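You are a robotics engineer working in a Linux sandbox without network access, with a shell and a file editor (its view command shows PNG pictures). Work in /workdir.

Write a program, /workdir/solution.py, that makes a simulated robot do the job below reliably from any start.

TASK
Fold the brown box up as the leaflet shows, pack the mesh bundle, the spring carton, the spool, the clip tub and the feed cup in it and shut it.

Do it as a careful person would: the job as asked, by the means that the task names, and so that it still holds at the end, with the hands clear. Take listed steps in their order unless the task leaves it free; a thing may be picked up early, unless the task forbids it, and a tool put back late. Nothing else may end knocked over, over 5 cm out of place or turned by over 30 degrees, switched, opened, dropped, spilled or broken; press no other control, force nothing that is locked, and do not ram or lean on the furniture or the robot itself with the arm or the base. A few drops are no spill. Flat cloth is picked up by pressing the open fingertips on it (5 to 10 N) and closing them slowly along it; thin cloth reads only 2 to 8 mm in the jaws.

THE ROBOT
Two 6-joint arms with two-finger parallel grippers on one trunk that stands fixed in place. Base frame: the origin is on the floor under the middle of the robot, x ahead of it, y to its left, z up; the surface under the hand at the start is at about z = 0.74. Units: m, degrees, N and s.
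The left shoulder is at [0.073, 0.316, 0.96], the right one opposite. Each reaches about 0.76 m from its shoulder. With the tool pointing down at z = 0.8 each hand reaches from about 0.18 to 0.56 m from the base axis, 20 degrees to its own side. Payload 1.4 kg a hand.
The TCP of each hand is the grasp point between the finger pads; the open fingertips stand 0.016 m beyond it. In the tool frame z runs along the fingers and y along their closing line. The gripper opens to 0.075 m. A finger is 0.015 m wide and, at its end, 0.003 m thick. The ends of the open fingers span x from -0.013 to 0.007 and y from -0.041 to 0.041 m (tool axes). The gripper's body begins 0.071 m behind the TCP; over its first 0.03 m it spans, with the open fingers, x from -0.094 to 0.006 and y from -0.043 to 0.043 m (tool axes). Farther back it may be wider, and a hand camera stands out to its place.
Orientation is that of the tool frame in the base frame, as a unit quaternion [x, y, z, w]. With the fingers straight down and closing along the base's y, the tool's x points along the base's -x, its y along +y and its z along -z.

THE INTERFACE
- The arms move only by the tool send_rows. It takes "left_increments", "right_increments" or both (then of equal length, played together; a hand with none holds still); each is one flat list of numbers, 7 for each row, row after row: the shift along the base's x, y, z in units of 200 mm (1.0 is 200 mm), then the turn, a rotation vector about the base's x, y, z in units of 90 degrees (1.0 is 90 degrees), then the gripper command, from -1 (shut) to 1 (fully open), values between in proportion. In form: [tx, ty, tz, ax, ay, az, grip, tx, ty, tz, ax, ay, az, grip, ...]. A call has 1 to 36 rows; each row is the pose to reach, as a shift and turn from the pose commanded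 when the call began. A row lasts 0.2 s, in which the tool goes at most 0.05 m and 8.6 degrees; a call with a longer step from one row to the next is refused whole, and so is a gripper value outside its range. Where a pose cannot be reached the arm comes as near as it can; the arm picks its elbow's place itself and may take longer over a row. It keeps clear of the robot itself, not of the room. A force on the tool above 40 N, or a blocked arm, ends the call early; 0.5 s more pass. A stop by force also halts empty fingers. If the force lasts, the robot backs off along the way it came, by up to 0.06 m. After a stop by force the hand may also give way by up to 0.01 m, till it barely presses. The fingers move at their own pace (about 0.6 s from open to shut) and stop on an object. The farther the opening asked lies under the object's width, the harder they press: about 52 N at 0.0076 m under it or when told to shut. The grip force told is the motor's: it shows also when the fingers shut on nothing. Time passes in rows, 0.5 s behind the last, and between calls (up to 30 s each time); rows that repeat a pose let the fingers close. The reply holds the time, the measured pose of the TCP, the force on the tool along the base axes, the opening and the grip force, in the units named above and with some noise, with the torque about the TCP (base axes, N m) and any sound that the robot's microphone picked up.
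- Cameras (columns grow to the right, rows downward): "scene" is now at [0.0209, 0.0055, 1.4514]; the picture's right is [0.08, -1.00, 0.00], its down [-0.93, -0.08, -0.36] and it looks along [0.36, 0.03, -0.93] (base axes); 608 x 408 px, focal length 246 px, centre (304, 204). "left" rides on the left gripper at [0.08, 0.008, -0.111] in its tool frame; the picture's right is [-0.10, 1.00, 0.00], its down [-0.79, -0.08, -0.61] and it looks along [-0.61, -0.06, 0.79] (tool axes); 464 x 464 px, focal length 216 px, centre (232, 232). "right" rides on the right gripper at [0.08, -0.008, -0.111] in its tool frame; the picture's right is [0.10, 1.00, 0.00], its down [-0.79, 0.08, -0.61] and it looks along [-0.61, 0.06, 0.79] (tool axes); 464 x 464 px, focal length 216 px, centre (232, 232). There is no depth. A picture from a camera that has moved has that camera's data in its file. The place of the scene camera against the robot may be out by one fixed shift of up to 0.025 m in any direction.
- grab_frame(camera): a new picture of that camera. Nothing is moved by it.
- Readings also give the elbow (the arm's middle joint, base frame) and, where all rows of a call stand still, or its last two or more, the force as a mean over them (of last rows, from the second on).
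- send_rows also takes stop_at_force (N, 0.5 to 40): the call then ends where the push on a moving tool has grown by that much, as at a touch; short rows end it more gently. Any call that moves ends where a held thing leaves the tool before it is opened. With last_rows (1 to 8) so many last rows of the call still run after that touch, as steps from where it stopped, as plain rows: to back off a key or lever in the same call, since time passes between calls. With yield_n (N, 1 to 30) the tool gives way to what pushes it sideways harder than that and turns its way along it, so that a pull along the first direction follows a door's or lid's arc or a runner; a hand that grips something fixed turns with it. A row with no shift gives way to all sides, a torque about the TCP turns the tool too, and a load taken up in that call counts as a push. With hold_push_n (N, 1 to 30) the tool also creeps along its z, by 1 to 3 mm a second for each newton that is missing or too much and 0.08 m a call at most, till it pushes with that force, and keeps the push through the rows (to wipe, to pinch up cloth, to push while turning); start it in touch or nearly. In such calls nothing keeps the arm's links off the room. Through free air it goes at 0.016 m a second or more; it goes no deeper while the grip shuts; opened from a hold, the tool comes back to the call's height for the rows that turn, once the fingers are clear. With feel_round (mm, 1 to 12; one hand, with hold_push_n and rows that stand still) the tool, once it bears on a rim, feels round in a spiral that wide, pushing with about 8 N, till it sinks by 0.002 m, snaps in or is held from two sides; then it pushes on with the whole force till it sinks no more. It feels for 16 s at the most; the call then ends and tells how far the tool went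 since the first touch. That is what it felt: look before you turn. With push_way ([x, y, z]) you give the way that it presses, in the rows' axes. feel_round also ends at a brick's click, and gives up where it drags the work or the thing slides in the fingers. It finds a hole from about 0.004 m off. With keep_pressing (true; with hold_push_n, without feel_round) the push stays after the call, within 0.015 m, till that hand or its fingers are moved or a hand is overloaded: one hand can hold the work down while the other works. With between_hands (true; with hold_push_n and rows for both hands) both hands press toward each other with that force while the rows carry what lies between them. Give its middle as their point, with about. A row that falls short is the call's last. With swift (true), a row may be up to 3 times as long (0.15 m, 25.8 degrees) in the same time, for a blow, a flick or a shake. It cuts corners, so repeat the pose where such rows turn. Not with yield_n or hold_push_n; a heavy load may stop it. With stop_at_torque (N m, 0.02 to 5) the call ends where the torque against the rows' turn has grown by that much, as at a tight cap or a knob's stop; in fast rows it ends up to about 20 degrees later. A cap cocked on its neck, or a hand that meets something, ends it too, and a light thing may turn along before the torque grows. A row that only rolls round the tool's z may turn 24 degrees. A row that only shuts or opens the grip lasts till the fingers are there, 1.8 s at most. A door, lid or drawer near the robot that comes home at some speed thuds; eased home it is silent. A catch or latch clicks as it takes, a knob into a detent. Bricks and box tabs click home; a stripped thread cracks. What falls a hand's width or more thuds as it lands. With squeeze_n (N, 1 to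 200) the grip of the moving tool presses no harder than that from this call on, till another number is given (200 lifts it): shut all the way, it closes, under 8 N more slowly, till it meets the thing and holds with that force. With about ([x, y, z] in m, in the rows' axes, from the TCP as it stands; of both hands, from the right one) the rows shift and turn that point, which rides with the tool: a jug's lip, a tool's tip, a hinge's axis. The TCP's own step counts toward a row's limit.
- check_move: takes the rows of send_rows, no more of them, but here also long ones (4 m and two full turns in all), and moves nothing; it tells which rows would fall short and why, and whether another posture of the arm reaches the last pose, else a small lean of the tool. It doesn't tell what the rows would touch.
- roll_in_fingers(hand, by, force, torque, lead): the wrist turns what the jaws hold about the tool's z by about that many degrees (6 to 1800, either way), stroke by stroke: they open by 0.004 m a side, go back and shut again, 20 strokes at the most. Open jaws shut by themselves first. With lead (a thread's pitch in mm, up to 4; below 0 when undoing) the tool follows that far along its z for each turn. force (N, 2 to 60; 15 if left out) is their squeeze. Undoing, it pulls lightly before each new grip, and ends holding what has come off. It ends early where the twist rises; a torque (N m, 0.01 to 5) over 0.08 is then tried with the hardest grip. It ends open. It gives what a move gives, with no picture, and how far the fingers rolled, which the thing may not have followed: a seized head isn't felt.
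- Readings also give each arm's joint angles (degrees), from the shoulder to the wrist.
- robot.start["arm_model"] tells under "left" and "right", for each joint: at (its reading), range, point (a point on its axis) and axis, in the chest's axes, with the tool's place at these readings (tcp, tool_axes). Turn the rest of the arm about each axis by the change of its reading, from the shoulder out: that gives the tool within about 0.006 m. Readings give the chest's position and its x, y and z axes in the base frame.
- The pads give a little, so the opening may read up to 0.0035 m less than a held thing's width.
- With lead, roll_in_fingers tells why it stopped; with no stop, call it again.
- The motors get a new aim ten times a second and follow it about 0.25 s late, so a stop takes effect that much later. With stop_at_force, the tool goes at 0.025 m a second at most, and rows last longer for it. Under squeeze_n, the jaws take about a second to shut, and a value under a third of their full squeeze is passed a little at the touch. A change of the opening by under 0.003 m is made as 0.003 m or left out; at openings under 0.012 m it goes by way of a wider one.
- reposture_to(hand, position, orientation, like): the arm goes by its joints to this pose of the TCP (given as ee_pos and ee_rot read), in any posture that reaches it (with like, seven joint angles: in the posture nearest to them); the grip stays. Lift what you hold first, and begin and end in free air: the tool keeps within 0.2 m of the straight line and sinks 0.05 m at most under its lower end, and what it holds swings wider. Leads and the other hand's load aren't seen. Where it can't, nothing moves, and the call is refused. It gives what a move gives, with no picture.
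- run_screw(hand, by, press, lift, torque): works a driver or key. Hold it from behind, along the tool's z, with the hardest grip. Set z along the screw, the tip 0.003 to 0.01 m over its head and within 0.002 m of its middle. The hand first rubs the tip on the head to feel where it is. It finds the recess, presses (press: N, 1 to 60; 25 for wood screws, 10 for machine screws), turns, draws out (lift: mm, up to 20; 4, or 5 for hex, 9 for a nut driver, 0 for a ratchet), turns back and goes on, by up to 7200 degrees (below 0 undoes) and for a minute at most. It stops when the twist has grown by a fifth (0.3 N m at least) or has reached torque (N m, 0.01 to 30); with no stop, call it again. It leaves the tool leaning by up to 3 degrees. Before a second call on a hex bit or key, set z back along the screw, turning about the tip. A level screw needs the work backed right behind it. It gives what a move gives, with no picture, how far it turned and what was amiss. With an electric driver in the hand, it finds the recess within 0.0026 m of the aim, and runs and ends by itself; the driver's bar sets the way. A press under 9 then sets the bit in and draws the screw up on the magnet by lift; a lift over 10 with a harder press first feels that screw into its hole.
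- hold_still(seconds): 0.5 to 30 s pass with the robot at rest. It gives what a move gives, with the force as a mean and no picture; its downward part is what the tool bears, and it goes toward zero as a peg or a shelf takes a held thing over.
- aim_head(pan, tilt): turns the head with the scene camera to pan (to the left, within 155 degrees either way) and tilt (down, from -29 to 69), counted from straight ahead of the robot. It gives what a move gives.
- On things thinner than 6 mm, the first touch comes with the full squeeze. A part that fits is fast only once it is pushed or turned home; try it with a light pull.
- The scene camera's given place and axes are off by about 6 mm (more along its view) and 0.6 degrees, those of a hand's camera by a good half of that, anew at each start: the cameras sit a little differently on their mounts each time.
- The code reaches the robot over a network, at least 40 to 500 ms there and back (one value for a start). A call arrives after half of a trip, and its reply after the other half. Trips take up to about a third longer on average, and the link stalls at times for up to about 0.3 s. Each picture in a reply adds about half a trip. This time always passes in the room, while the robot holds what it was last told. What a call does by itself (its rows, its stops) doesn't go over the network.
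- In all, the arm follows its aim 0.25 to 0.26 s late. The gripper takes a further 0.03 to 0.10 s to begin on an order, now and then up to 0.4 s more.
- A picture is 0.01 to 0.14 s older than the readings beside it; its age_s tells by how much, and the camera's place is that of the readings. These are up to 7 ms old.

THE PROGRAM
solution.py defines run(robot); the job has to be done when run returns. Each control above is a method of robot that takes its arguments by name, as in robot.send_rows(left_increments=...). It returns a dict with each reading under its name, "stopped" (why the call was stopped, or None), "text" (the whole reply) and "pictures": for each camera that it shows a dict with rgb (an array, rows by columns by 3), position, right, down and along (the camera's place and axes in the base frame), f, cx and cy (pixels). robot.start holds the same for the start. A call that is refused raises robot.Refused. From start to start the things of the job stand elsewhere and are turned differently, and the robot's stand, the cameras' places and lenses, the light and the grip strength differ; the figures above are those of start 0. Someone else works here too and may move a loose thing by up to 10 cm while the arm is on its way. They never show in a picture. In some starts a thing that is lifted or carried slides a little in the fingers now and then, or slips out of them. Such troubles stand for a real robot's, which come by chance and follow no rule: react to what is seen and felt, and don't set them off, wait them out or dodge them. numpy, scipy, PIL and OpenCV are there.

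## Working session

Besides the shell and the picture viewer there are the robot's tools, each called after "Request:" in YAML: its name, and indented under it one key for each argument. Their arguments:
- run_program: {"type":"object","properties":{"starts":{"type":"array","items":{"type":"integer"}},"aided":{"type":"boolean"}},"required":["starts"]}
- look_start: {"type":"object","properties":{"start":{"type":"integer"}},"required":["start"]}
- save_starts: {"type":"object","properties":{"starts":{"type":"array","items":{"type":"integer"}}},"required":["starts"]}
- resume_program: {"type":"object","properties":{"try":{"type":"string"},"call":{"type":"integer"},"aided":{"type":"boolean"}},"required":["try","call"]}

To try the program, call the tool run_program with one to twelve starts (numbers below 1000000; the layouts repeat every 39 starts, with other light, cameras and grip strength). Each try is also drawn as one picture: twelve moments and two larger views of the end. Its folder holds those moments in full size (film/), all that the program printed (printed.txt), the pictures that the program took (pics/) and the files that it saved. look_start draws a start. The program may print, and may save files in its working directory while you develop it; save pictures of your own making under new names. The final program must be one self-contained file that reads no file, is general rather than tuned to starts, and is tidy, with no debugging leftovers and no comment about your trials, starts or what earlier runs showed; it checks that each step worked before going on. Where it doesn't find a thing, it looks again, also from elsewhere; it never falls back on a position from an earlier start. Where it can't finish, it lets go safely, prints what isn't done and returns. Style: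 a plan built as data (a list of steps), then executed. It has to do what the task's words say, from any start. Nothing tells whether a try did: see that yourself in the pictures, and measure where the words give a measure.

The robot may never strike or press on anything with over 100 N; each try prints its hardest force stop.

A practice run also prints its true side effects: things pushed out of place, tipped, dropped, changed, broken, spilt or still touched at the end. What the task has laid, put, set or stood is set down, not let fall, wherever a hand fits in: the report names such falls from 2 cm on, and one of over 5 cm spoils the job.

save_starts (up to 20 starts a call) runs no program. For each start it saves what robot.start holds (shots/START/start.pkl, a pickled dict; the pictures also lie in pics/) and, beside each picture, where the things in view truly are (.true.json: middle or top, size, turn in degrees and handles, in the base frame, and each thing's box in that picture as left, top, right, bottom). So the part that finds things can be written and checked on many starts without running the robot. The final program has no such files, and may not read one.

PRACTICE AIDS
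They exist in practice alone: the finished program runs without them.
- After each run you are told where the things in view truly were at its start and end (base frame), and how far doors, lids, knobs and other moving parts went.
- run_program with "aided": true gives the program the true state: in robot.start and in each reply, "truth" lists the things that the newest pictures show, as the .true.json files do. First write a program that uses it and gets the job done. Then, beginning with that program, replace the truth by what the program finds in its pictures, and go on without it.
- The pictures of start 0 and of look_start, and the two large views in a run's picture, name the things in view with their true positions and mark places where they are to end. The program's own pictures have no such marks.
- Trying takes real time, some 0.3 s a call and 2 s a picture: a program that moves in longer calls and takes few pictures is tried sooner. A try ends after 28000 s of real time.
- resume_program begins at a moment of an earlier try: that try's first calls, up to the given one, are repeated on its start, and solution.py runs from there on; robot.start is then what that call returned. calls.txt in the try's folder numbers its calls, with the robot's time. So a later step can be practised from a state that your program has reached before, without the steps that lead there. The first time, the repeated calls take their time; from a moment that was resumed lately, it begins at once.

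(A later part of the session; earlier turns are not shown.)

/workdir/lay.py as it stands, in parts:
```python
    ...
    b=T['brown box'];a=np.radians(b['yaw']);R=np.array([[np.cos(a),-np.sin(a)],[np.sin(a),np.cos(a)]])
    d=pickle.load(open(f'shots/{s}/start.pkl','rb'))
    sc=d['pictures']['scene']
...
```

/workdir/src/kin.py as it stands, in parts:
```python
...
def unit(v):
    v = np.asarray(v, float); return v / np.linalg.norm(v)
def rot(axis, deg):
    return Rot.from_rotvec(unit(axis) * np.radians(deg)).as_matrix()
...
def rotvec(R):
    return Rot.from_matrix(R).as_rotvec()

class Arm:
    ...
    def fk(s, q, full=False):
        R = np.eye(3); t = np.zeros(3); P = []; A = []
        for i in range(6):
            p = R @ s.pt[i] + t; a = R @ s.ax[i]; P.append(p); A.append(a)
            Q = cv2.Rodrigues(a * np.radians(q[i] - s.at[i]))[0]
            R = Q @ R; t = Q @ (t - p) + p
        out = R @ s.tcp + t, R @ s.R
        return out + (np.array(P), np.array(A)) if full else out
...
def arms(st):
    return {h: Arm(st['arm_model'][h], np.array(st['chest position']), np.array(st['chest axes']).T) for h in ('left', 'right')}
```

Request:
run_program:
  starts: [0,1]
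  aided: true

```text
start 0: the program ran to its end; ended at 177 s after 106 calls; force stops 0; side effects: none; picture: runs/004_start0/film.png
truly, at the start (base frame, m): brown box middle [0.38, 0.136, 0.741], turned -176.0 degrees; mesh bundle middle [0.323, 0.534, 0.75], turned 56.0 degrees; brown box inside top [0.38, 0.134, 0.743], turned -176.0 degrees; spring carton middle [0.298, -0.258, 0.753], turned 9.0 degrees; spool middle [0.361, 0.371, 0.752], turned 5.0 degrees; clip tub middle [0.489, 0.439, 0.754], turned 139.0 degrees; feed cup middle [0.405, -0.374, 0.755], turned 1.0 degrees; brown box right back ear middle [0.275, 0.021, 0.741], turned to 0.0 degrees (shut 90.0, open 0.0); brown box right lid wing middle [0.291, -0.085, 0.741], turned to 0.0 degrees (shut 90.0, open 0.0); brown box back wall middle [0.387, 0.028, 0.741], turned to -0.0 degrees (shut 90.0, open 0.0); brown box lid middle [0.394, -0.075, 0.741], turned to 0.0 degrees (shut 90.0, open 0.0); brown box right side middle [0.267, 0.128, 0.741], turned to 0.0 degrees (shut 90.0, open 0.0); brown box lid flap middle [0.401, -0.173, 0.741], turned to 0.0 degrees (shut 90.0, open 0.0); brown box left lid wing middle [0.498, -0.071, 0.741], turned to 0.0 degrees (shut 90.0, open 0.0); brown box left back ear middle [0.5, 0.036, 0.741], turned to 0.0 degrees (shut 90.0, open 0.0); brown box right front ear middle [0.26, 0.238, 0.741], turned to -0.0 degrees (shut 90.0, open 0.0)
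truly, at the end (base frame, m): brown box middle [0.38, 0.136, 0.741], turned -176.0 degrees; mesh bundle middle [0.323, 0.534, 0.75], turned 56.0 degrees; brown box inside top [0.38, 0.134, 0.743], turned -176.0 degrees; spring carton middle [0.298, -0.258, 0.753], turned 9.0 degrees; spool middle [0.361, 0.371, 0.752], turned 5.0 degrees; clip tub middle [0.489, 0.439, 0.754], turned 139.0 degrees; feed cup middle [0.405, -0.374, 0.755], turned 1.0 degrees; brown box right front ear middle [0.26, 0.238, 0.741], turned to -0.0 degrees (shut 90.0, open 0.0); brown box inner wall middle [0.369, 0.293, 0.741], turned to 0.0 degrees (shut 90.0, open 0.0); brown box wall top middle [0.371, 0.269, 0.741], turned to -0.0 degrees (shut 90.0, open 0.0); brown box lid flap middle [0.401, -0.173, 0.741], turned to 0.0 degrees (shut 90.0, open 0.0); brown box front wall middle [0.373, 0.244, 0.741], turned to -0.0 degrees (shut 90.0, open 0.0); brown box right lid wing middle [0.291, -0.085, 0.741], turned to 0.0 degrees (shut 90.0, open 0.0); brown box right side middle [0.267, 0.128, 0.741], turned to 0.0 degrees (shut 90.0, open 0.0); brown box lid middle [0.394, -0.075, 0.741], turned to 0.0 degrees (shut 90.0, open 0.0); brown box left front ear middle [0.485, 0.253, 0.741], turned to -0.0 degrees (shut 90.0, open 0.0)
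truly, parts that move: brown box right back ear turns from 90 (shut) to 0 (open) degrees: 0 at the start, 0 to 0 on the way, 0 at the end; brown box right lid wing turns from 90 (shut) to 0 (open) degrees: 0 at the start, 0 to 0 on the way, 0 at the end; brown box back wall turns from 90 (shut) to 0 (open) degrees: -0 at the start, -0 to -0 on the way, -0 at the end; brown box lid turns from 90 (shut) to 0 (open) degrees: 0 at the start, 0 to 0 on the way, 0 at the end; brown box right side turns from 90 (shut) to 0 (open) degrees: 0 at the start, 0 to 0 on the way, 0 at the end; brown box lid flap turns from 90 (shut) to 0 (open) degrees: 0 at the start, 0 to 0 on the way, 0 at the end; brown box left lid wing turns from 90 (shut) to 0 (open) degrees: 0 at the start, 0 to 0 on the way, 0 at the end; brown box left back ear turns from 90 (shut) to 0 (open) degrees: 0 at the start, 0 to 0 on the way, 0 at the end
0.2] [-3.5, 4.3, -0.2]
left [-0.4 -0.5 -0.8] [0.7 0.3 0.1] [3.5, -1.3, -0.2]
left [-1.2  2.4  0.7] [-0.5 -0.2 -0.1] [-4.0, 4.2, 0.1]
left [-0.4 -2.8 -1.8] [-0.3  0.6  0.3] [1.9, -3.0, -0.7]
left [1.2 2.2 2.4] [-0.1 -0.8 -0.5] [-3.8, 4.1, -0.4]
left [-0.9 -3.1 -1.4] [-0.1  0.6 -0.1] [0.4, -3.6, -0.1]
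left [-2.8  0.4  0.7] [ 0.2 -0.4  0.2] [-4.6, -0.8, -0.3]
left [-0.6 -2.9  1.5] [-0.3 -0.6 -0.8] [-4.5, -0.2, 0.0]
left [-2.2  1.7 -4. ] [-0.   1.2 -0.1] [2.8, 0.6, -0.4]
left [-0.6 -0.3 -2.4] [0.9 0.5 0.4] [4.1, -2.3, -0.2]
left [ 2.7 -1.   1.7] [-1.1 -0.6 -0.1] [-0.5, 1.2, 0.3]
left [-1.9  0.3  1.1] [ 0.6 -0.6 -0.8] [-6.7, 0.4, 0.0]
left [2.2 1.9 3. ] [0.3 0.  0.8] [1.2, -0.4, 0.9]
left [-1.3  1.5  2.1] [-0.3 -0.2 -0.2] [-3.1, 2.7, -0.5]
left [ 0.7 -0.4 -2. ] [ 0.3  0.4 -0. ] [5.2, -0.9, 0.0]
left [ 1.1 -1.4  4.4] [-0.7 -0.4 -0.1] [1.0, 0.1, 1.8]
left [-3.1 -1.8  1.5] [-0.8 -0.3  0.1] [-3.0, 0.8, -0.8]
left [-0.3  1.  -2.1] [ 0.1  0.8 -0.1] [3.0, 0.7, -0.3]
left [-2.4 -3.   0. ] [-0.7 -0.3  0. ] [-2.2, 0.5, 0.4]
left [-3.   2.6  1. ] [-0.2  0.2  0.7] [-2.0, 2.7, 0.6]
right [ 0.1 -5.6  1. ] [-0.4 -0.1 -0.8] [-2.8, -3.2, 0.0]
right [-5.1 -0.2  1.8] [-0.2  0.4  0.6] [-2.6, -1.7, 1.5]
right [ 0.8 -1.3  2.6] [ 0.1 -0.1 -0.8] [-3.6, -5.6, -0.5]
right [ 0.7  0.6 -3.6] [-0.4  1.1 -0.4] [1.2, 3.9, -0.2]
right [1.4 2.6 7.5] [ 0.5 -0.8  0.5] [-0.7, 0.4, 1.3]
right [ 1.1  1.2 -4.2] [ 0.1  0.5 -0.7] [2.2, 2.8, -1.2]
right [-3.1 -0.6  3.4] [0.1 0.2 0.6] [-3.8, -5.8, 0.7]
right [-3.  -2.1 -7.4] [-0.8  0.2  0.5] [1.5, 0.9, -1.8]
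right [0.5 0.3 3. ] [ 0.3  0.5 -0.1] [-5.3, -10.8, -0.2]
right [-0.   1.2 -4.4] [-0.8 -0.2 -0.1] [3.4, 3.7, 0.1]
right [-1.6 -0.   2.2] [-0.6 -0.4 -0.2] [-3.7, -1.3, 1.0]
right [-0.6 -0.5 -3.6] [-0.5  0.9  0.5] [3.0, 1.5, -0.1]
right [ 1.7 -1.2  5. ] [ 0.1 -0.2 -0.5] [-2.5, -3.5, 0.8]
right [ 1.7 -0.7  4.6] [0.4 0.1 0.1] [-5.5, -9.4, -0.7]
right [ 1.9 -0.6 -6.5] [-0.4  0.1 -0.6] [2.0, 2.4, -0.1]
right [-1.1 -0.6 -5. ] [-0.7  0.4 -0.4] [2.7, 1.6, -0.5]
right [-0.9 -1.6  2.2] [ 0.4  0.4 -0.1] [-2.6, -4.2, -0.2]
right [-2.   0.3 -4.1] [-0.8  0.4 -0.3] [2.2, 2.9, -0.6]
right [ 0.2 -1.7  3. ] [0.7 0.1 0.2] [-2.0, -3.9, -1.0]
right [ 1.6 -5.4  3.8] [-0.7 -0.5  0.2] [-3.7, -6.0, -0.2]
right [-1.8  1.8 -4.6] [0.  0.5 0.4] [0.2, 0.9, -1.3]
right [-1.8  0.2  1.9] [-0.4 -0.4  0.1] [-6.0, -3.4, -1.4]
right [0.  1.4 4.8] [0.8 0.1 0.6] [-0.3, -2.1, 1.2]
right [1.3 3.7 1.8] [ 1.2  0.3 -0.8] [0.5, 1.4, 1.1]
right [-3.5 -3.7  0.6] [-1.1 -0.1 -0.1] [-0.7, -1.5, -0.3]

start 1: the program ran to its end; ended at 138 s after 106 calls; force stops 0; side effects: none; picture: runs/004_start1/film.png
truly, at the start (base frame, m): brown box middle [0.415, 0.15, 0.741], turned 178.0 degrees; mesh bundle middle [0.348, 0.585, 0.75], turned -149.0 degrees; brown box inside top [0.415, 0.148, 0.743], turned 178.0 degrees; spring carton middle [0.326, -0.288, 0.753], turned 168.0 degrees; spool middle [0.384, 0.412, 0.752], turned 147.0 degrees; clip tub middle [0.543, 0.544, 0.754], turned -57.0 degrees; feed cup middle [0.507, -0.275, 0.755], turned 118.0 degrees; brown box right front ear middle [0.305, 0.263, 0.741], turned to -0.0 degrees (shut 90.0, open 0.0); brown box inner wall middle [0.419, 0.307, 0.741], turned to 0.0 degrees (shut 90.0, open 0.0); brown box wall top middle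 [0.419, 0.283, 0.741], turned to -0.0 degrees (shut 90.0, open 0.0); brown box lid flap middle [0.406, -0.16, 0.741], turned to 0.0 degrees (shut 90.0, open 0.0); brown box front wall middle [0.418, 0.258, 0.741], turned to -0.0 degrees (shut 90.0, open 0.0); brown box right side middle [0.302, 0.153, 0.741], turned to 0.0 degrees (shut 90.0, open 0.0); brown box right lid wing middle [0.306, -0.062, 0.741], turned to 0.0 degrees (shut 90.0, open 0.0); brown box left front ear middle [0.531, 0.257, 0.741], turned to -0.0 degrees (shut 90.0, open 0.0); brown box lid middle [0.409, -0.062, 0.741], turned to 0.0 degrees (shut 90.0, open 0.0)
truly, at the end (base frame, m): brown box middle [0.415, 0.15, 0.741], turned 178.0 degrees; mesh bundle middle [0.348, 0.585, 0.75], turned -149.0 degrees; brown box inside top [0.415, 0.148, 0.743], turned 178.0 degrees; spring carton middle [0.326, -0.288, 0.753], turned 168.0 degrees; spool middle [0.384, 0.412, 0.752], turned 147.0 degrees; clip tub middle [0.543, 0.544, 0.754], turned -57.0 degrees; feed cup middle [0.507, -0.275, 0.755], turned 118.0 degrees; brown box right front ear middle [0.305, 0.263, 0.741], turned to -0.0 degrees (shut 90.0, open 0.0); brown box inner wall middle [0.419, 0.307, 0.741], turned to 0.0 degrees (shut 90.0, open 0.0); brown box wall top middle [0.419, 0.283, 0.741], turned to -0.0 degrees (shut 90.0, open 0.0); brown box front wall middle [0.418, 0.258, 0.741], turned to -0.0 degrees (shut 90.0, open 0.0); brown box right side middle [0.302, 0.153, 0.741], turned to 0.0 degrees (shut 90.0, open 0.0); brown box lid flap middle [0.406, -0.16, 0.741], turned to 0.0 degrees (shut 90.0, open 0.0); brown box right lid wing middle [0.306, -0.062, 0.741], turned to 0.0 degrees (shut 90.0, open 0.0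); brown box left front ear middle [0.531, 0.257, 0.741], turned to -0.0 degrees (shut 90.0, open 0.0); brown box right back ear middle [0.299, 0.045, 0.741], turned to 0.0 degrees (shut 90.0, open 0.0)
truly, parts that move: brown box right front ear turns from 90 (shut) to 0 (open) degrees: -0 at the start, -0 to -0 on the way, -0 at the end; brown box inner wall turns from 90 (shut) to 0 (open) degrees: 0 at the start, 0 to 0 on the way, 0 at the end; brown box wall top turns from 90 (shut) to 0 (open) degrees: -0 at the start, -0 to -0 on the way, -0 at the end; brown box lid flap turns from 90 (shut) to 0 (open) degrees: 0 at the start, 0 to 0 on the way, 0 at the end; brown box front wall turns from 90 (shut) to 0 (open) degrees: -0 at the start, -0 to -0 on the way, -0 at the end; brown box right side turns from 90 (shut) to 0 (open) degrees: 0 at the start, 0 to 0 on the way, 0 at the end; brown box right lid wing turns from 90 (shut) to 0 (open) degrees: 0 at the start, 0 to 0 on the way, 0 at the end; brown box left front ear turns from 90 (shut) to 0 (open) degrees: -0 at the start, -0 to -0 on the way, -0 at the end
0.2] [-1.2, 0.5, 0.7]
left [ 1.4  1.4 -1.2] [0.8 0.3 0.1] [2.5, -0.4, 0.0]
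left [-1.4  2.1  1.1] [-0.6 -0.   0. ] [-3.6, 2.9, -1.0]
left [ 0.7 -3.5 -1.7] [-0.3  0.3 -0.3] [1.6, -1.4, 0.5]
left [-1.7  0.4 -0.9] [-0.5  0.2  0.1] [-2.9, 4.2, -0.4]
left [-1.3 -0.2  2.9] [ 0.4 -0.4  0.2] [-5.9, 0.9, -0.7]
left [-0.2 -2.8  2.4] [-0.3 -0.4 -0.5] [-5.9, -0.5, 0.1]
left [-3.1  1.3 -5.6] [ 0.2  1.3 -0.4] [1.7, 0.4, -0.4]
left [ 0.3  0.  -3.7] [0.8 0.9 0.3] [3.0, -1.3, -1.3]
left [ 4.6 -1.8  2.6] [-1.1 -0.9  0.1] [0.5, -0.3, 1.4]
left [-1.3  0.6  2.2] [ 0.4 -0.8 -0.6] [-4.6, 0.6, -0.5]
left [ 2.   3.3 -0.9] [0.7 0.3 0.7] [2.8, -1.1, -1.0]
left [-0.4  0.4  2.9] [-0.5 -0.2 -0.1] [0.0, 0.8, 0.4]
left [ 0.1  0.2 -1.9] [0.6 0.5 0.1] [3.3, -0.7, -0.1]
left [0.  0.1 0.2] [-0.1  0.1 -0.1] [1.7, -1.0, 0.7]
left [-1.6 -2.2  1.6] [-0.6 -0.3  0.2] [-4.2, 1.0, -0.3]
left [-0.9  0.6 -2.8] [ 0.2  0.8 -0.1] [3.0, -1.6, -1.7]
left [-1.7 -3.1  1.8] [-0.8 -0.1 -0.1] [-6.3, 1.3, 0.5]
left [-2.9  2.4  1.9] [-0.3  0.2  0.5] [-2.0, 1.3, 1.3]
left [ 2.   1.9 -1.3] [ 0.4 -0.5  0.7] [0.9, -0.5, -1.3]
right [-1.7 -3.3  2.7] [-0.   0.7 -0.4] [-3.7, -4.5, 0.7]
right [ 1.4  2.4 -4.6] [ 0.6  0.3 -0.5] [2.1, 2.3, -0.8]
right [1.  2.2 7.3] [ 0.2 -0.7  0.5] [-0.5, 0.7, 2.3]
right [ 0.7 -0.3 -5.2] [ 0.   0.6 -0.6] [2.0, 1.2, -0.4]
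right [-1.6  1.3  3.4] [0.4 0.3 0.9] [-2.2, -2.3, 0.2]
right [-1.5 -2.1 -9.1] [-1.1  0.5  0.7] [-0.7, -0.4, -1.2]
right [ 0.9 -0.8 -4.2] [-0.5  0.8  0.3] [3.4, 2.9, -0.6]
right [-0.8 -0.   3.3] [ 0.1 -0.7 -0.3] [-5.9, -2.3, -0.1]
right [-1.  -0.4 -4.7] [-0.3  0.7  0.3] [1.1, 0.5, -1.5]
right [-0.5  0.7  2.7] [-0.1 -0.7 -0.1] [-3.1, -1.7, 0.1]
right [0.3 0.1 2.7] [0.6 0.1 0.2] [-0.3, -0.6, 1.2]
right [-2.1 -0.6 -5.8] [-0.8  0.6 -0.5] [2.8, 3.1, -0.8]
right [0.8 0.1 3.9] [ 0.5 -0.3  0.4] [-5.7, -6.7, -1.2]
right [ 1.8 -3.2  5.5] [-0.4 -0.6 -0.1] [-3.0, -3.8, 0.2]
right [-2.5  1.6 -7. ] [-0.2  0.7  0.8] [-2.0, -2.2, -1.5]
right [ 0.  -2.  -5.5] [-0.6  0.8 -0.8] [3.4, 5.8, -0.5]
right [-0.3 -1.8 -6.4] [-0.5  0.9 -0.7] [2.9, 6.3, -0.4]
right [-1.9 -0.7 -5.1] [-1.1  0.4  0.7] [3.9, 5.3, 0.7]
right [-1.6 -0.7  3.6] [-0.4 -0.1 -0.3] [-0.3, 0.3, 0.8]
right [ 1.3  1.  -6.4] [-0.2 -0.3  0.7] [3.7, 3.0, -0.1]
right [2.3 1.  7.9] [ 1.  -0.2 -0.6] [-1.7, -2.4, 1.3]
right [ 2.2 -4.1 -5.9] [-0.9 -0.   0.5] [4.9, 4.1, -0.5]
right [-0.7 -1.1 -4.8] [-0.3  0.9 -0.4] [1.9, 3.9, -0.3]
right [-0.7  0.8 -1.1] [-0.5 -0.6  0.6] [2.8, 3.8, 1.4]
right [ 0.7 -1.6 -5.3] [-0.5  0.8  0.6] [4.3, 3.8, -0.2]
```

```bash
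cd /workdir; head -c 1500 runs/004_start0/printed.txt | tail -c 900; cat > a1.py <<'E'
import pickle,sys; sys.path.insert(0,'src')
from kin import *
st,log=pickle.load(open('runs/004_start0/log.pkl','rb'))
b=[t for t in st['truth'] if t['name']=='brown box'][0]
Rb=rot([0,0,1],b['yaw']); c=np.array(b['centre']); c[2]=0.743
def rect(p,s=2.0):
    u,v=np.meshgrid(np.arange(-200,345,1/s),np.arange(-150,150,1/s))
    P=np.stack([v,u,0*u],-1)/1000@Rb.T+c-p['position']
    z=P@p['along']; return cv2.remap(p['rgb'],(p['cx']+p['f']*(P@p['right'])/z).astype('f4'),(p['cy']+p['f']*(P@p['down'])/z).astype('f4'),cv2.INTER_CUBIC)[...,::-1]
ims=[rect(L['r']['pictures'][L['cam']],0.6) for L in log[1:]]
o=np.vstack([np.hstack(ims[i*5:i*5+5]) for i in (0,1,2,5,6,7)]); cv2.imwrite('pics/m.png',o)
E
python3 a1.py
```

```text
8, 4.1, -0.4]
left [-0.9 -3.1 -1.4] [-0.1  0.6 -0.1] [0.4, -3.6, -0.1]
left [-2.8  0.4  0.7] [ 0.2 -0.4  0.2] [-4.6, -0.8, -0.3]
left [-0.6 -2.9  1.5] [-0.3 -0.6 -0.8] [-4.5, -0.2, 0.0]
left [-2.2  1.7 -4. ] [-0.   1.2 -0.1] [2.8, 0.6, -0.4]
left [-0.6 -0.3 -2.4] [0.9 0.5 0.4] [4.1, -2.3, -0.2]
left [ 2.7 -1.   1.7] [-1.1 -0.6 -0.1] [-0.5, 1.2, 0.3]
left [-1.9  0.3  1.1] [ 0.6 -0.6 -0.8] [-6.7, 0.4, 0.0]
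left [2.2 1.9 3. ] [0.3 0.  0.8] [1.2, -0.4, 0.9]
left [-1.3  1.5  2.1] [-0.3 -0.2 -0.2] [-3.1, 2.7, -0.5]
left [ 0.7 -0.4 -2. ] [ 0.3  0.4 -0. ] [5.2, -0.9, 0.0]
left [ 1.1 -1.4  4.4] [-0.7 -0.4 -0.1] [1.0, 0.1, 1.8]
left [-3.1 -1.8  1.5] [-0.8 -0.3  0.1] [-3.0, 0.8, -0.8]
left [-0.3  1.  -2.1] [ 0.1  0.8 -0.1] [3.0, 0.7, -0.3]
left [-2.4 -3.   0. ] [-0.7 -0.3  0. ] [-2.2, 0.5, 0.4]
left [-3.   2.6  1. ] [-0.2  0.2  0.7] [-2.0, 2.7, 0.6]
right [ 0.1 -5.6  1. ] [-0.4 -0.1 -0.8] [-2.8, -3
```

View /workdir/pics/m.png

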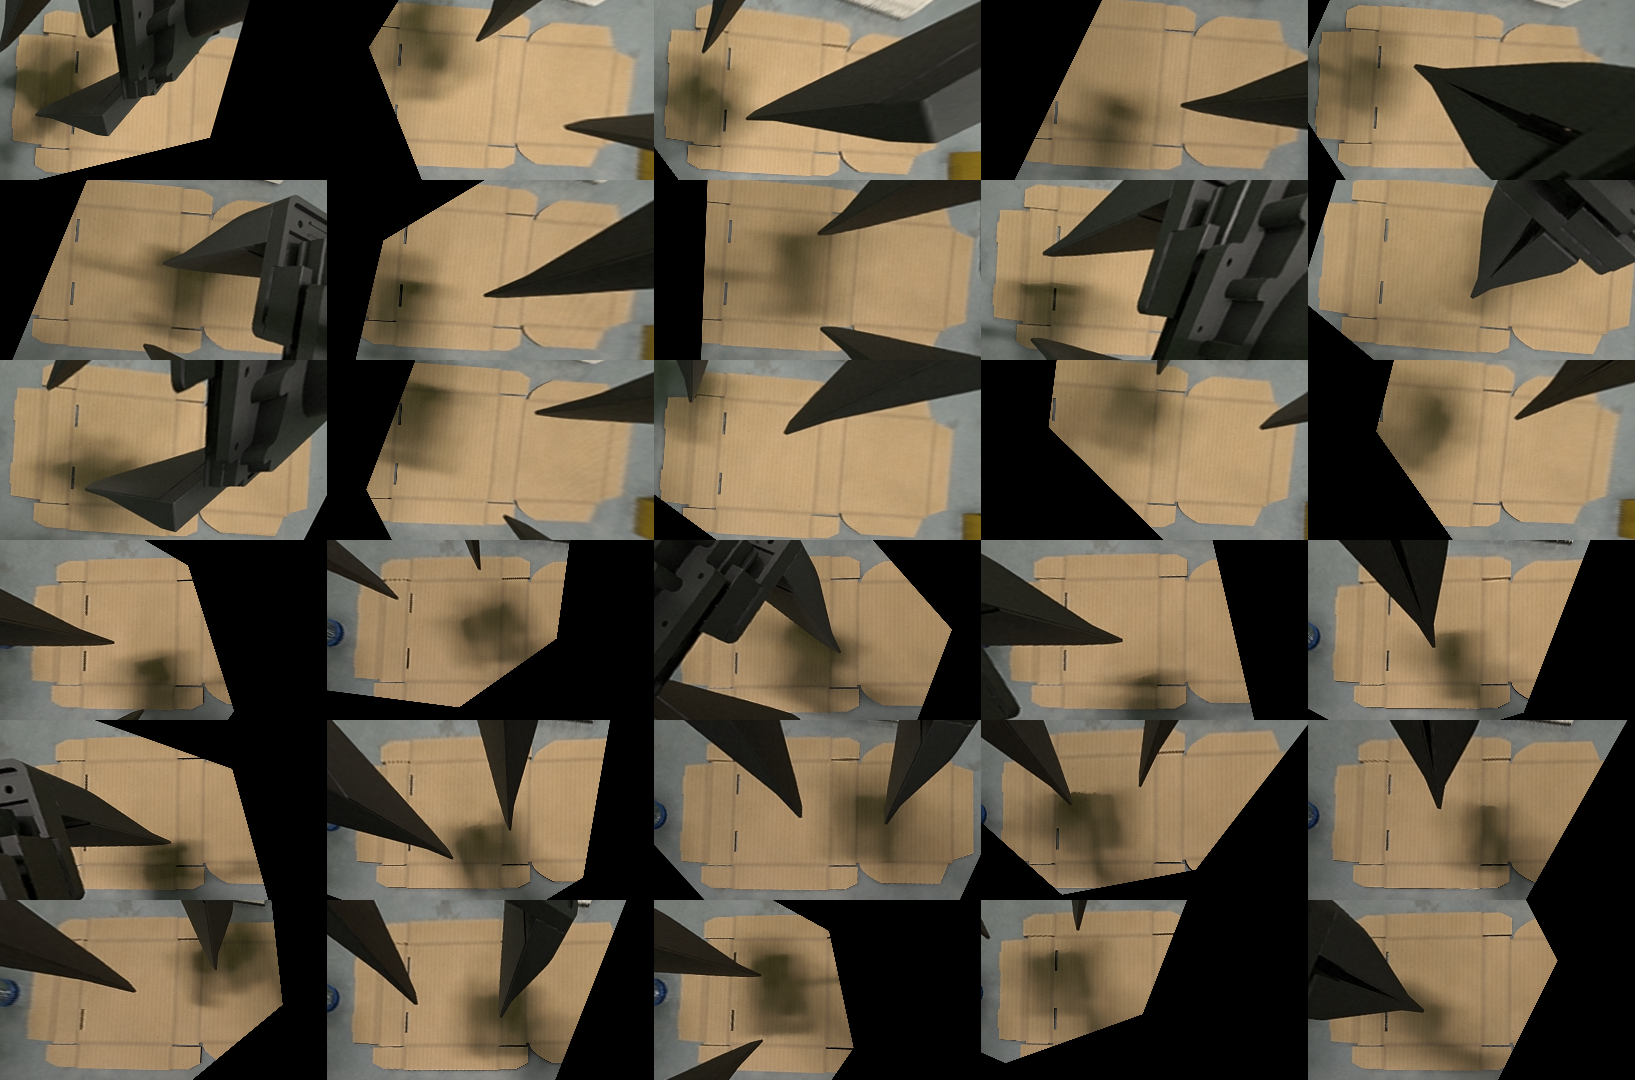

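```bash
cd /workdir; cat > a2.py <<'E'
import pickle,sys; sys.path.insert(0,'src')
from kin import *
from scipy.ndimage import map_coordinates
np.set_printoptions(precision=2,suppress=True,linewidth=170)
HALF=[(0,-176),(33,-176),(34,-179),(66,-179),(67,-176),(86,-176),(86,-137),(93,-137),(122,-137),(133,-120),(133,-84),(134.7,-84),(134.7,84),(133,84),(133,118),(122,132),(93,132),(87,135),(105,145),(116,165),(120,185),(120,270),(87,291),(84,293),(72,327),(0,327)]
def chroma(rgb):
    f=cv2.GaussianBlur(rgb.astype('f4'),(0,0),0.7)+4
    return (f[...,0]-f[...,2])/(f[...,0]+f[...,2]), f.mean(2)
def samples(half,step=4,minlen=12):
    P=[];N=[];I=[]
    for sg in (1,-1):
        for i,(a,b) in enumerate(zip(half[:-1],half[1:])):
            a=np.array(a,float);b=np.array(b,float);L=np.linalg.norm(b-a)
            if L<minlen: continue
            d=(b-a)/L;n=np.array([d[1],-d[0]])
            for t in np.arange(3,L-2.9,step):
                p=a+d*t;P.append([sg*p[0],p[1],3]);N.append([sg*n[0],n[1],0]);I.append(i)
    return np.array(P)/1000,np.array(N),np.array(I)
def proj(P,C,R,p):
    q=(P-C)@R; return np.c_[p['cx']+p['f']*q[:,0]/q[:,2],p['cy']+p['f']*q[:,1]/q[:,2]],q[:,2]
def fit(p,C,R,P0,N,radii=(30,24,16,10,6,4,3,3,3)):
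    ch,br=chroma(p['rgb']);H,W=ch.shape;C0,R0=C.copy(),R.copy()
    for r in radii:
        P=P0.copy();P[((C-P)*N).sum(1)>0,2]=0
        u,z=proj(P,C,R,p);T=np.cross(N,[0,0,1]);t=proj(P+T*1e-3,C,R,p)[0]-u;n=np.c_[t[:,1],-t[:,0]];n/=np.linalg.norm(n,axis=1)[:,None]
        n*=np.sign(((proj(P+N*1e-3,C,R,p)[0]-u)*n).sum(1))[:,None]
        s=np.arange(-r-3,r+3.1,.5);U=u[:,None]+s[None,:,None]*n[:,None]
        c=map_coordinates(ch,[U[...,1],U[...,0]],order=1,cval=np.nan);b=map_coordinates(br,[U[...,1],U[...,0]],order=1,cval=0)
        g=c[:,4:-8]-c[:,8:-4];g=np.where((c[:,:-12]>0.12)&(c[:,12:]<0.08)&(b[:,12:]>0.42*b[:,:-12]),g,0);g=np.nan_to_num(g)
        k=np.clip((g*(1-.3*np.abs(s[6:-6])/r)).argmax(1),1,g.shape[1]-2);i=np.arange(len(k));a,m,e=g[i,k-1],g[i,k],g[i,k+1]
        d=s[6:-6][k]+.5*np.clip(.5*(a-e)/(a-2*m+e-1e-9),-1,1);ok=(m>0.06)&(z>0.03)
        tgt=(u*n).sum(1)+d
        for it in range(4):
            f=lambda x:(proj(P,C+x[:3],cv2.Rodrigues(x[3:])[0]@R,p)[0]*n).sum(1)-tgt
            e=f(np.zeros(6));J=np.array([(f(1e-5*v)-e)/1e-5 for v in np.eye(6)]).T
            w=ok/(1+(e/max(.6,r/6))**2);w=w/max(1,r/4)**2
            L=np.diag([1/.01**2]*3+[1/.05**2]*3);x0=np.r_[C-C0,cv2.Rodrigues(R@R0.T)[0].ravel()]
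            Hs=J.T@(J*w[:,None])+L;x=-np.linalg.solve(Hs,J.T@(w*e)+L@x0);C=C+x[:3];R=cv2.Rodrigues(x[3:])[0]@R
    return C,R,ok,e,z,Hs
def boxpose(st):
    b=[t for t in st['truth'] if t['name']=='brown box'][0];T={t['name']:t for t in st['truth']}
    c=np.array(b['centre']);c[2]=0.74
    k=[k for k in ('brown box lid flap','brown box lid','brown box inner wall') if k in T][0];d=np.array(T[k]['centre'])-c
    yaw=np.degrees(np.arctan2(d[1],d[0]))-(90 if 'lid' in k else -90)
    return c,rot([0,0,1],yaw)
if __name__=='__main__':
  P0,N,I=samples(HALF);ims=[];out=[]
  for run in ('004_start0','004_start1'):
    st,log=pickle.load(open(f'runs/{run}/log.pkl','rb'));c,Rb=boxpose(st)
    for L in log[1:]:
        p=L['r']['pictures'][L['cam']];C0=Rb.T@(p['position']-c);R0=Rb.T@np.c_[p['right'],p['down'],p['along']]
        C,R,ok,e,z,Hs=fit(p,C0,R0,P0,N)
        good=(ok&(abs(e)<1.5)).sum()
        #print(L['cam'],good,ok.sum(),(C-C0)*1000,np.degrees(rotvec(R@R0.T)))
        if good<90: continue
        u,v=np.meshgrid(np.arange(-190,340,1/3),np.arange(-145,145,1/3));P=np.stack([v,u,0*u+3],-1).reshape(-1,3)/1000
        U,zz=proj(P,C,R,p);U=U.astype('f4').reshape(u.shape+(2,));im=cv2.remap(p['rgb'],U,None,cv2.INTER_CUBIC)
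        w=((im.mean(2)>60)*(1/np.maximum(np.linalg.norm(P-C,axis=1).reshape(u.shape),.05))**6).astype('f4');w*=cv2.erode((im.mean(2)>50).astype('u1'),np.ones((9,9)))
        if not ims: ims=[0,1e-9]
        ims[0]=ims[0]+im*w[...,None];ims[1]=ims[1]+w
  o=(ims[0]/ims[1][...,None]).astype('u1')[...,::-1].copy()
  for y in range(-180,340,20): cv2.line(o,((y+190)*3,0),((y+190)*3,12),(0,0,255)); cv2.putText(o,str(y),((y+190)*3-12,24),0,.4,(0,0,255))
  for x in range(-140,145,20): cv2.line(o,(0,(x+145)*3),(12,(x+145)*3),(0,0,255)); cv2.putText(o,str(x),(12,(x+145)*3+4),0,.4,(0,0,255))
  cv2.polylines(o,[np.array([((y+190)*3,(-x+145)*3) for x,y in HALF]).round().astype('i4')],False,(255,0,0))
  cv2.imwrite('pics/m.png',o)
E
python3 a2.py
```

```text
(no output)
```

View /workdir/pics/m.png

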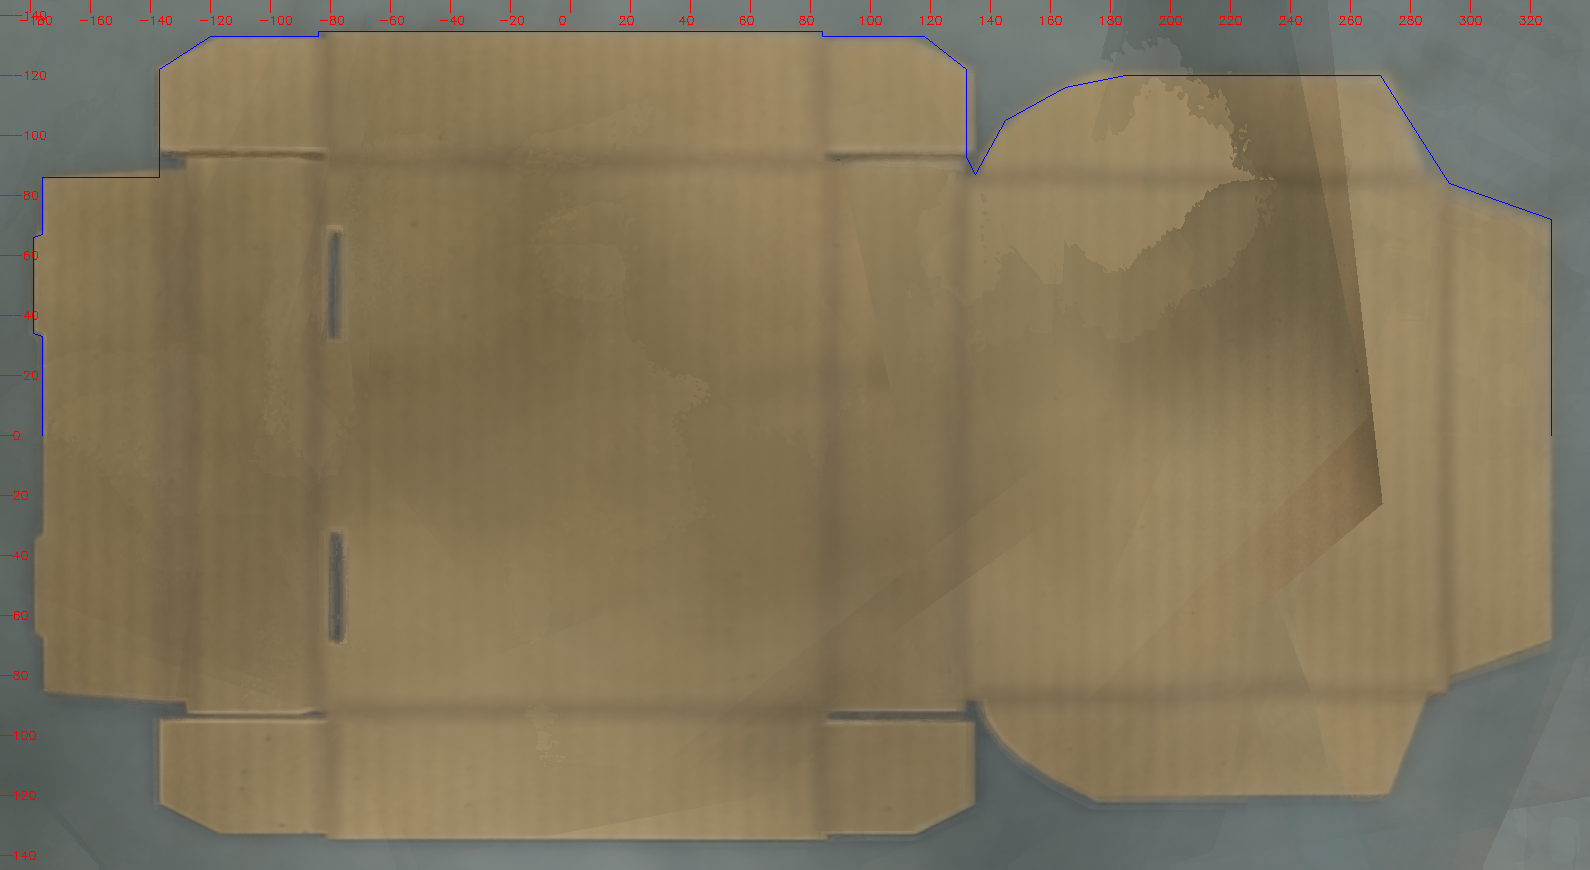

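```bash
cd /workdir; cat > a3.py <<'E'
from a2 import *
H=np.array([(0,-176.5),(33,-176.5),(35,-179.2),(65,-179.2),(67,-176.5),(85.5,-176.5),(88.5,-139),(94.5,-138),(123,-138),(132.7,-118),(132.7,-83.4),(134.7,-83.4),(134.7,83.4),(132.7,83.4),(132.7,113.5),(123,133),(95,133),(87,135),(99,140),(108,149),(115,160),(120.5,174),(120.5,271),(87,285),(81,293),(68.5,327),(0,327)],float)
D=[]
for run in ('004_start0','004_start1'):
    st,log=pickle.load(open(f'runs/{run}/log.pkl','rb'));c,Rb=boxpose(st)
    for L in log[1:]:
        p=L['r']['pictures'][L['cam']];C0=Rb.T@(p['position']-c);R0=Rb.T@np.c_[p['right'],p['down'],p['along']]
        D.append(dict(run=run,L=L,p=p,C=C0,R=R0,C0=C0,R0=R0,c=c,Rb=Rb))
for rep in range(8):
    P0,N,I=samples(H);rows=[];rhs=[];tot=[]
    for d in D:
        d['C'],d['R'],ok,e,z,d['H']=fit(d['p'],d['C'],d['R'],P0,N,*([] if rep==0 else [(4,3,3)]))
        g=ok&(abs(e)<1.5);d['good']=g.sum();d['rms']=np.sqrt((e[g]**2).mean()) if g.any() else 9
        if g.sum()<110: continue
        tot+=list(e[g])
        px=np.linalg.norm(proj(P0+N*1e-3,d['C'],d['R'],d['p'])[0]-proj(P0,d['C'],d['R'],d['p'])[0],axis=1)
        for k in np.where(g)[0]:
            i=I[k];a,b=H[i],H[i+1];pp=np.array([abs(P0[k,0]),P0[k,1]])*1000;t=(pp-a)@(b-a)/((b-a)@(b-a));dd=unit(b-a);n=np.array([dd[1],-dd[0]])
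            r=np.zeros(H.shape);r[i]=n*(1-t)*px[k];r[i+1]=n*t*px[k];rows.append(r.ravel());rhs.append(-e[k])
    A=np.array(rows);H=H+np.linalg.solve(A.T@A+3*np.eye(A.shape[1]),A.T@rhs).reshape(-1,2);H[[0,-1],0]=0
    s=134.7/H[11:13,0].mean();H*=s;H[:,1]-=(H[2:4,1].mean()+179.2+H[-2:,1].mean()-327.1)/2
    print(np.std(tot),len(tot),s)
print(H.round(1).tolist())
pickle.dump(D,open('D.pkl','wb'));print([(d['good'],round(float(d['rms']),2)) for d in D][:20])
E
time python3 a3.py
```

```text
0.37521998135253515 17955 1.0007947257153411
0.30896583491971913 18324 1.000511479036165
0.25620521896992576 18322 1.0003312711926844
0.2351150895526635 18322 1.0002130335002453
0.2292336690448838 18324 1.0001539838654128
0.22609674533138283 18320 1.000119768485324
0.22393757966679198 18323 1.0001015297442812
0.22250735453508144 18320 1.000087622732173
[[0.0, -176.6], [33.1, -176.6], [35.1, -179.5], [65.2, -179.6], [67.2, -176.7], [86.2, -176.5], [88.9, -138.8], [94.7, -138.2], [122.8, -138.2], [133.0, -118.1], [132.9, -83.1], [134.8, -83.1], [134.6, 84.1], [132.7, 84.1], [132.8, 114.4], [122.7, 134.6], [95.2, 134.6], [87.1, 136.0], [98.0, 139.9], [107.8, 150.0], [114.9, 160.9], [122.1, 175.0], [122.0, 272.7], [87.2, 286.3], [81.6, 294.3], [70.5, 327.4], [0.0, 327.5]]
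[(np.int64(104), 0.29), (np.int64(207), 0.22), (np.int64(267), 0.26), (np.int64(207), 0.17), (np.int64(244), 0.22), (np.int64(178), 0.22), (np.int64(192), 0.21), (np.int64(179), 0.17), (np.int64(128), 0.25), (np.int64(250), 0.22), (np.int64(262), 0.31), (np.int64(219), 0.19), (np.int64(264), 0.23), (np.int64(190), 0.14), (np.int64(187), 0.17), (np.int64(191), 0.23), (np.int64(216), 0.22), (np.int64(179), 0.18), (np.int64(178), 0.18), (np.int64(278), 0.23)]
real	0m13.612s
user	0m14.111s
sys	0m0.391s
```

```bash
cd /workdir; cat > a4.py <<'E'
from a2 import *
D=pickle.load(open('D.pkl','rb'))
for run in ('004_start0','004_start1'):
  st,log=pickle.load(open(f'runs/{run}/log.pkl','rb'));A=arms(st)
  for h in ('left','right'):
    rows=[];prev=None
    for d in D:
        if d['run']!=run or d['L']['cam']!=h: continue
        r=d['L']['last'];q=np.array(r[h+'_joint angles'])[[0,1,3,4,5,6]];dq=q-prev if prev is not None else 0*q;prev=q
        if d['good']<130: continue
        p,R,P,Ax=A[h].fk(q,True);Rb,c=d['Rb'],d['c']
        C0=Rb@d['C0']+c;tw=np.r_[Rb@(d['C']-d['C0']),Rb@rotvec(d['R']@d['R0'].T)]
        J=np.vstack([np.cross(Ax,C0-P).T,Ax.T]);M=np.kron(np.eye(2),R)
        coms=[(1,(P[1]+P[2])/2,1.2),(2,(P[2]+P[3])/2,1.0),(3,(P[3]+P[4])/2,.45),(4,P[5],.4),(5,p+R@[-.04,0,-.1],.7),(5,p+R@[.08,0,-.11],.08)]
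        tau=np.array([sum(Ax[j]@np.cross(x-P[j],[0,0,-9.81*m]) for k,x,m in coms if k>=j) for j in range(6)])
        B=np.kron(np.eye(2),Rb);W=np.linalg.cholesky(np.linalg.inv(np.linalg.inv(B@d['H']@B.T)*.5+np.diag([.0003**2]*3+[.001**2]*3))).T
        Bx=np.zeros((6,6));Bx[:3,:3]=np.eye(3);Bx[:,3:]=np.vstack([np.cross(np.eye(3),C0-c).T,np.eye(3)])
        rows.append(dict(J=J,M=M,tw=tw,tau=tau,dq=dq,W=W,q=q,Bx=Bx,tip=p-C0,fkerr=p-r[h+'_ee_pos']))
    print(run,h,len(rows),'fk err',np.abs([r['fkerr'] for r in rows]).max(0)*1000)
    e=np.array([r['tw'][:3]+np.cross(r['tw'][3:],r['tip']) for r in rows])*1000;print(' raw tip',e.mean(0),e.std(0),'rot',np.degrees([r['tw'][3:] for r in rows]).mean(0))
    for name,f,pr in [('off',lambda r:[],[]),('off+sag',lambda r:[r['J']*r['tau']],[.02]*6),('+sign tau',lambda r:[r['J']*r['tau'],r['J']*np.tanh(r['tau']/.05)],[.02]*6+[.02]*6),('+dir',lambda r:[r['J']*r['tau'],r['J']*np.tanh(r['dq'])],[.02]*12),('+gain',lambda r:[r['J']*r['tau'],r['J']*np.radians(r['q'])],[.02]*12)]:
        F=[np.hstack([r['J'],r['M'],r['Bx']]+f(r)) for r in rows];sp=np.array([.05]*6+[.003]*3+[.006]*3+[.001]*3+[.001,.001,.003]+pr)
        AA=np.vstack([r['W']@x for r,x in zip(rows,F)]+[np.diag(1/sp)]);bb=np.concatenate([r['W']@r['tw'] for r in rows]+[0*sp]);x=np.linalg.lstsq(AA,bb,rcond=None)[0]
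        res=np.array([r['tw']-f_@x for r,f_ in zip(rows,F)]);tip=np.array([e[:3]+np.cross(e[3:],r['tip']) for e,r in zip(res,rows)])
        print('  ',name,'chi',round(np.std(AA@x-bb),2),'tip',tip.std(0)*1000,'rot',np.degrees(res[:,3:].std(0)),'off',np.degrees(x[:6]),'mnt',x[6:9]*1000,np.degrees(x[9:12]),'\n        ',np.degrees(x[18:]))
E
python3 a4.py
```

```text
004_start0 left 22 fk err [0.8  0.39 0.5 ]
 raw tip [-2.29  0.8  -3.78] [1.65 2.13 2.76] rot [-1.64  0.85  3.66]
   off chi 2.18 tip [0.83 1.1  0.66] rot [0.18 0.16 0.16] off [-1.05 -0.21  1.58 -1.18 -2.33  3.46] mnt [-2.94  1.13 -0.74] [-0.04  0.14 -0.11] 
         []
   off+sag chi 1.92 tip [0.64 0.9  0.54] rot [0.14 0.14 0.16] off [-1.14 -1.39  1.36 -0.5  -2.36  3.31] mnt [-2.59  0.98  1.05] [-0.08  0.11 -0.09] 
         [0.   0.09 0.   0.53 0.38 1.33]
   +sign tau chi 1.83 tip [0.55 0.87 0.52] rot [0.13 0.15 0.16] off [-1.14 -1.3   1.46 -0.45 -2.37  3.29] mnt [-2.43  0.98  1.19] [-0.09  0.09 -0.09] 
         [-0.    0.1  -0.07  0.24  0.34 -0.98 -0.   -0.21  0.23  0.15  0.01  0.18]
   +dir chi 1.42 tip [0.53 0.4  0.54] rot [0.13 0.13 0.05] off [-1.15 -0.69  0.39 -0.29 -2.39  3.29] mnt [-2.66  0.69  0.92] [-0.17  0.13 -0.08] 
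         [-0.    0.06  0.07  0.47  0.07  0.45 -0.2  -0.05 -0.06 -0.06 -0.09 -0.03]
   +gain chi 1.64 tip [0.58 0.68 0.56] rot [0.15 0.12 0.11] off [-0.8   0.76  0.76 -0.83 -2.55  3.33] mnt [-2.28  1.03  0.21] [-0.1   0.05 -0.1 ] 
         [-0.   -0.18  0.13  0.66  0.63  0.01 -0.67  1.51 -0.2   0.15  0.18  0.04]
004_start0 right 23 fk err [0.57 0.52 0.55]
 raw tip [-3.52  0.6   4.43] [3.25 2.08 2.2 ] rot [ 1.55 -1.06  0.43]
   off chi 2.95 tip [1.03 1.43 1.72] rot [0.26 0.25 0.14] off [ 0.12 -1.18  1.93 -2.81 -0.66 -0.82] mnt [ 1.85 -1.79 -5.66] [0.11 0.17 0.1 ] 
         []
   off+sag chi 2.79 tip [1.   1.38 1.72] rot [0.24 0.21 0.14] off [ 0.13 -0.33  1.08 -2.98 -0.63 -0.83] mnt [ 2.37 -1.89 -3.88] [0.07 0.14 0.11] 
         [-0.   -0.04  0.14  0.08  0.78  2.2 ]
   +sign tau chi 2.71 tip [1.03 1.35 1.73] rot [0.23 0.21 0.14] off [ 0.13 -0.3   0.81 -3.01 -0.62 -0.86] mnt [ 2.38 -1.93 -3.93] [0.07 0.14 0.11] 
         [ 0.   -0.05  0.17 -0.12  0.64  0.09  0.   -0.05  0.13  0.13  0.02  0.14]
   +dir chi 2.55 tip [0.95 1.04 1.71] rot [0.23 0.2  0.06] off [ 0.14  0.1   0.67 -2.87 -0.6  -0.81] mnt [ 2.06 -1.96 -5.25] [0.08 0.11 0.06] 
         [-0.   -0.05  0.14 -0.06  0.76  0.43 -0.13 -0.01  0.02 -0.03 -0.03 -0.01]
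   +gain chi 2.46 tip [0.99 1.2  1.41] rot [0.19 0.16 0.12] off [ 0.55 -3.43  3.58 -1.35 -0.77 -0.82] mnt [ 2.4  -1.73 -5.23] [0.03 0.09 0.1 ] 
         [ 0.    0.53 -0.31 -0.5   0.93  0.84 -0.49 -3.73 -0.63 -1.11  0.08 -0.01]
004_start1 left 21 fk err [0.66 0.57 0.64]
 raw tip [-4.22 -2.75  1.15] [2.26 3.18 1.39] rot [0.58 0.54 1.34]
   off chi 1.85 tip [0.75 1.02 0.49] rot [0.17 0.15 0.15] off [ 0.17 -0.14  0.41  0.32  0.57  1.81] mnt [-1.78 -4.55 -3.54] [ 0.28 -0.05  0.11] 
         []
   off+sag chi 1.43 tip [0.47 0.84 0.38] rot [0.1  0.1  0.14] off [ 0.04 -0.91 -0.06  0.81  0.54  1.6 ] mnt [-1.63 -4.91 -1.28] [ 0.26 -0.05  0.12] 
         [-0.    0.06  0.05  0.64  0.57  1.  ]
   +sign tau chi 1.34 tip [0.4  0.82 0.36] rot [0.09 0.1  0.14] off [ 0.05 -0.85  0.16  0.82  0.51  1.62] mnt [-1.5  -4.9  -1.35] [ 0.24 -0.04  0.12] 
         [ 0.    0.07 -0.    0.43  0.02 -0.62  0.   -0.14  0.03  0.1   0.12  0.12]
   +dir chi 0.89 tip [0.37 0.39 0.36] rot [0.09 0.08 0.05] off [ 0.07 -0.11 -0.8   1.03  0.52  1.63] mnt [-1.85 -5.02 -2.18] [ 0.13 -0.09  0.12] 
         [-0.    0.03  0.06  0.47  0.33 -0.42 -0.19 -0.05 -0.05 -0.07 -0.1  -0.05]
   +gain chi 1.12 tip [0.45 0.63 0.37] rot [0.11 0.09 0.09] off [ 0.32  0.95 -1.42  0.88  1.47  1.62] mnt [-1.65 -4.81 -2.07] [ 0.17 -0.13  0.11] 
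         [-0.   -0.15  0.24  0.45 -0.45  0.17 -0.69  1.19 -0.05 -0.11 -0.62  0.01]
004_start1 right 24 fk err [0.45 0.72 0.45]
 raw tip [ 4.42  4.43 -7.11] [1.97 1.47 2.45] rot [-1.7  -2.17 -0.5 ]
   off chi 2.17 tip [1.07 0.94 0.61] rot [0.16 0.13 0.16] off [ 0.7   0.02  0.98 -1.47  2.77  0.68] mnt [-4.93 -0.05  2.64] [-0.31  0.53  0.01] 
         []
   off+sag chi 1.9 tip [0.98 0.9  0.68] rot [0.1  0.08 0.14] off [ 0.68 -0.8   1.61 -1.07  2.85  0.56] mnt [-4.6  -0.28  4.99] [-0.38  0.45  0.02] 
         [ 0.    0.06 -0.18  0.71  0.35  3.47]
   +sign tau chi 1.82 tip [0.95 0.89 0.69] rot [0.1  0.08 0.14] off [ 0.68 -0.66  1.16 -1.15  2.82  0.53] mnt [-4.53 -0.39  4.91] [-0.35  0.47  0.02] 
         [ 0.    0.05 -0.12  0.48 -0.11  0.08 -0.   -0.11  0.18  0.14  0.1   0.22]
   +dir chi 1.2 tip [0.31 0.58 0.57] rot [0.1  0.07 0.07] off [ 0.68 -0.91  1.27 -1.1   2.87  0.46] mnt [-4.84 -0.3   3.65] [-0.39  0.44  0.01] 
         [ 0.    0.09 -0.16  0.64  0.29  1.48 -0.17 -0.08 -0.01 -0.03 -0.06 -0.01]
   +gain chi 1.78 tip [0.96 0.75 0.61] rot [0.11 0.08 0.14] off [ 1.07  1.    1.9  -0.85  3.47  0.53] mnt [-4.77 -0.32  4.11] [-0.37  0.37  0.02] 
         [ 0.   -0.13 -0.07  0.49 -0.29  2.87 -0.45  0.53 -0.57 -0.43 -0.4  -0.02]
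```

```bash
cd /workdir; cat > a5.py <<'E'
from a2 import *
ims=[]
for s in (10,14,23,34,37,38,31,29,13,20,17,35,3,4,19,33):
    st=pickle.load(open(f'shots/{s}/start.pkl','rb'));p=st['pictures']['scene']
    x,y=np.meshgrid(np.arange(.95,.1,-.003),np.arange(.68,-.68,-.003),indexing='ij')
    P=np.stack([x,y,0*x+.74],-1).reshape(-1,3)
    U,z=proj(P,p['position'],np.c_[p['right'],p['down'],p['along']],p)
    im=cv2.remap(p['rgb'],U.astype('f4').reshape(x.shape+(2,)),None,cv2.INTER_CUBIC)[...,::-1].copy()
    for xx in (.2,.3,.4,.5,.6,.7,.8):
        for yy in np.arange(-.6,.61,.1): cv2.circle(im,(int((.68-yy)/.003),int((.95-xx)/.003)),1+(abs(yy)<.01),(0,0,255),-1)
    for sg in (1,-1): cv2.circle(im,(int((.68-.3*sg)/.003),int((.95-.06)/.003)),int(.5/.003),(255,255,0))
    cv2.putText(im,str(s),(3,20),0,.7,(0,255,255),2);ims.append(im)
cv2.imwrite('pics/m.png',np.vstack([np.hstack(ims[i:i+4]) for i in range(0,16,4)]))
E
python3 a5.py
```

```text
(no output)
```

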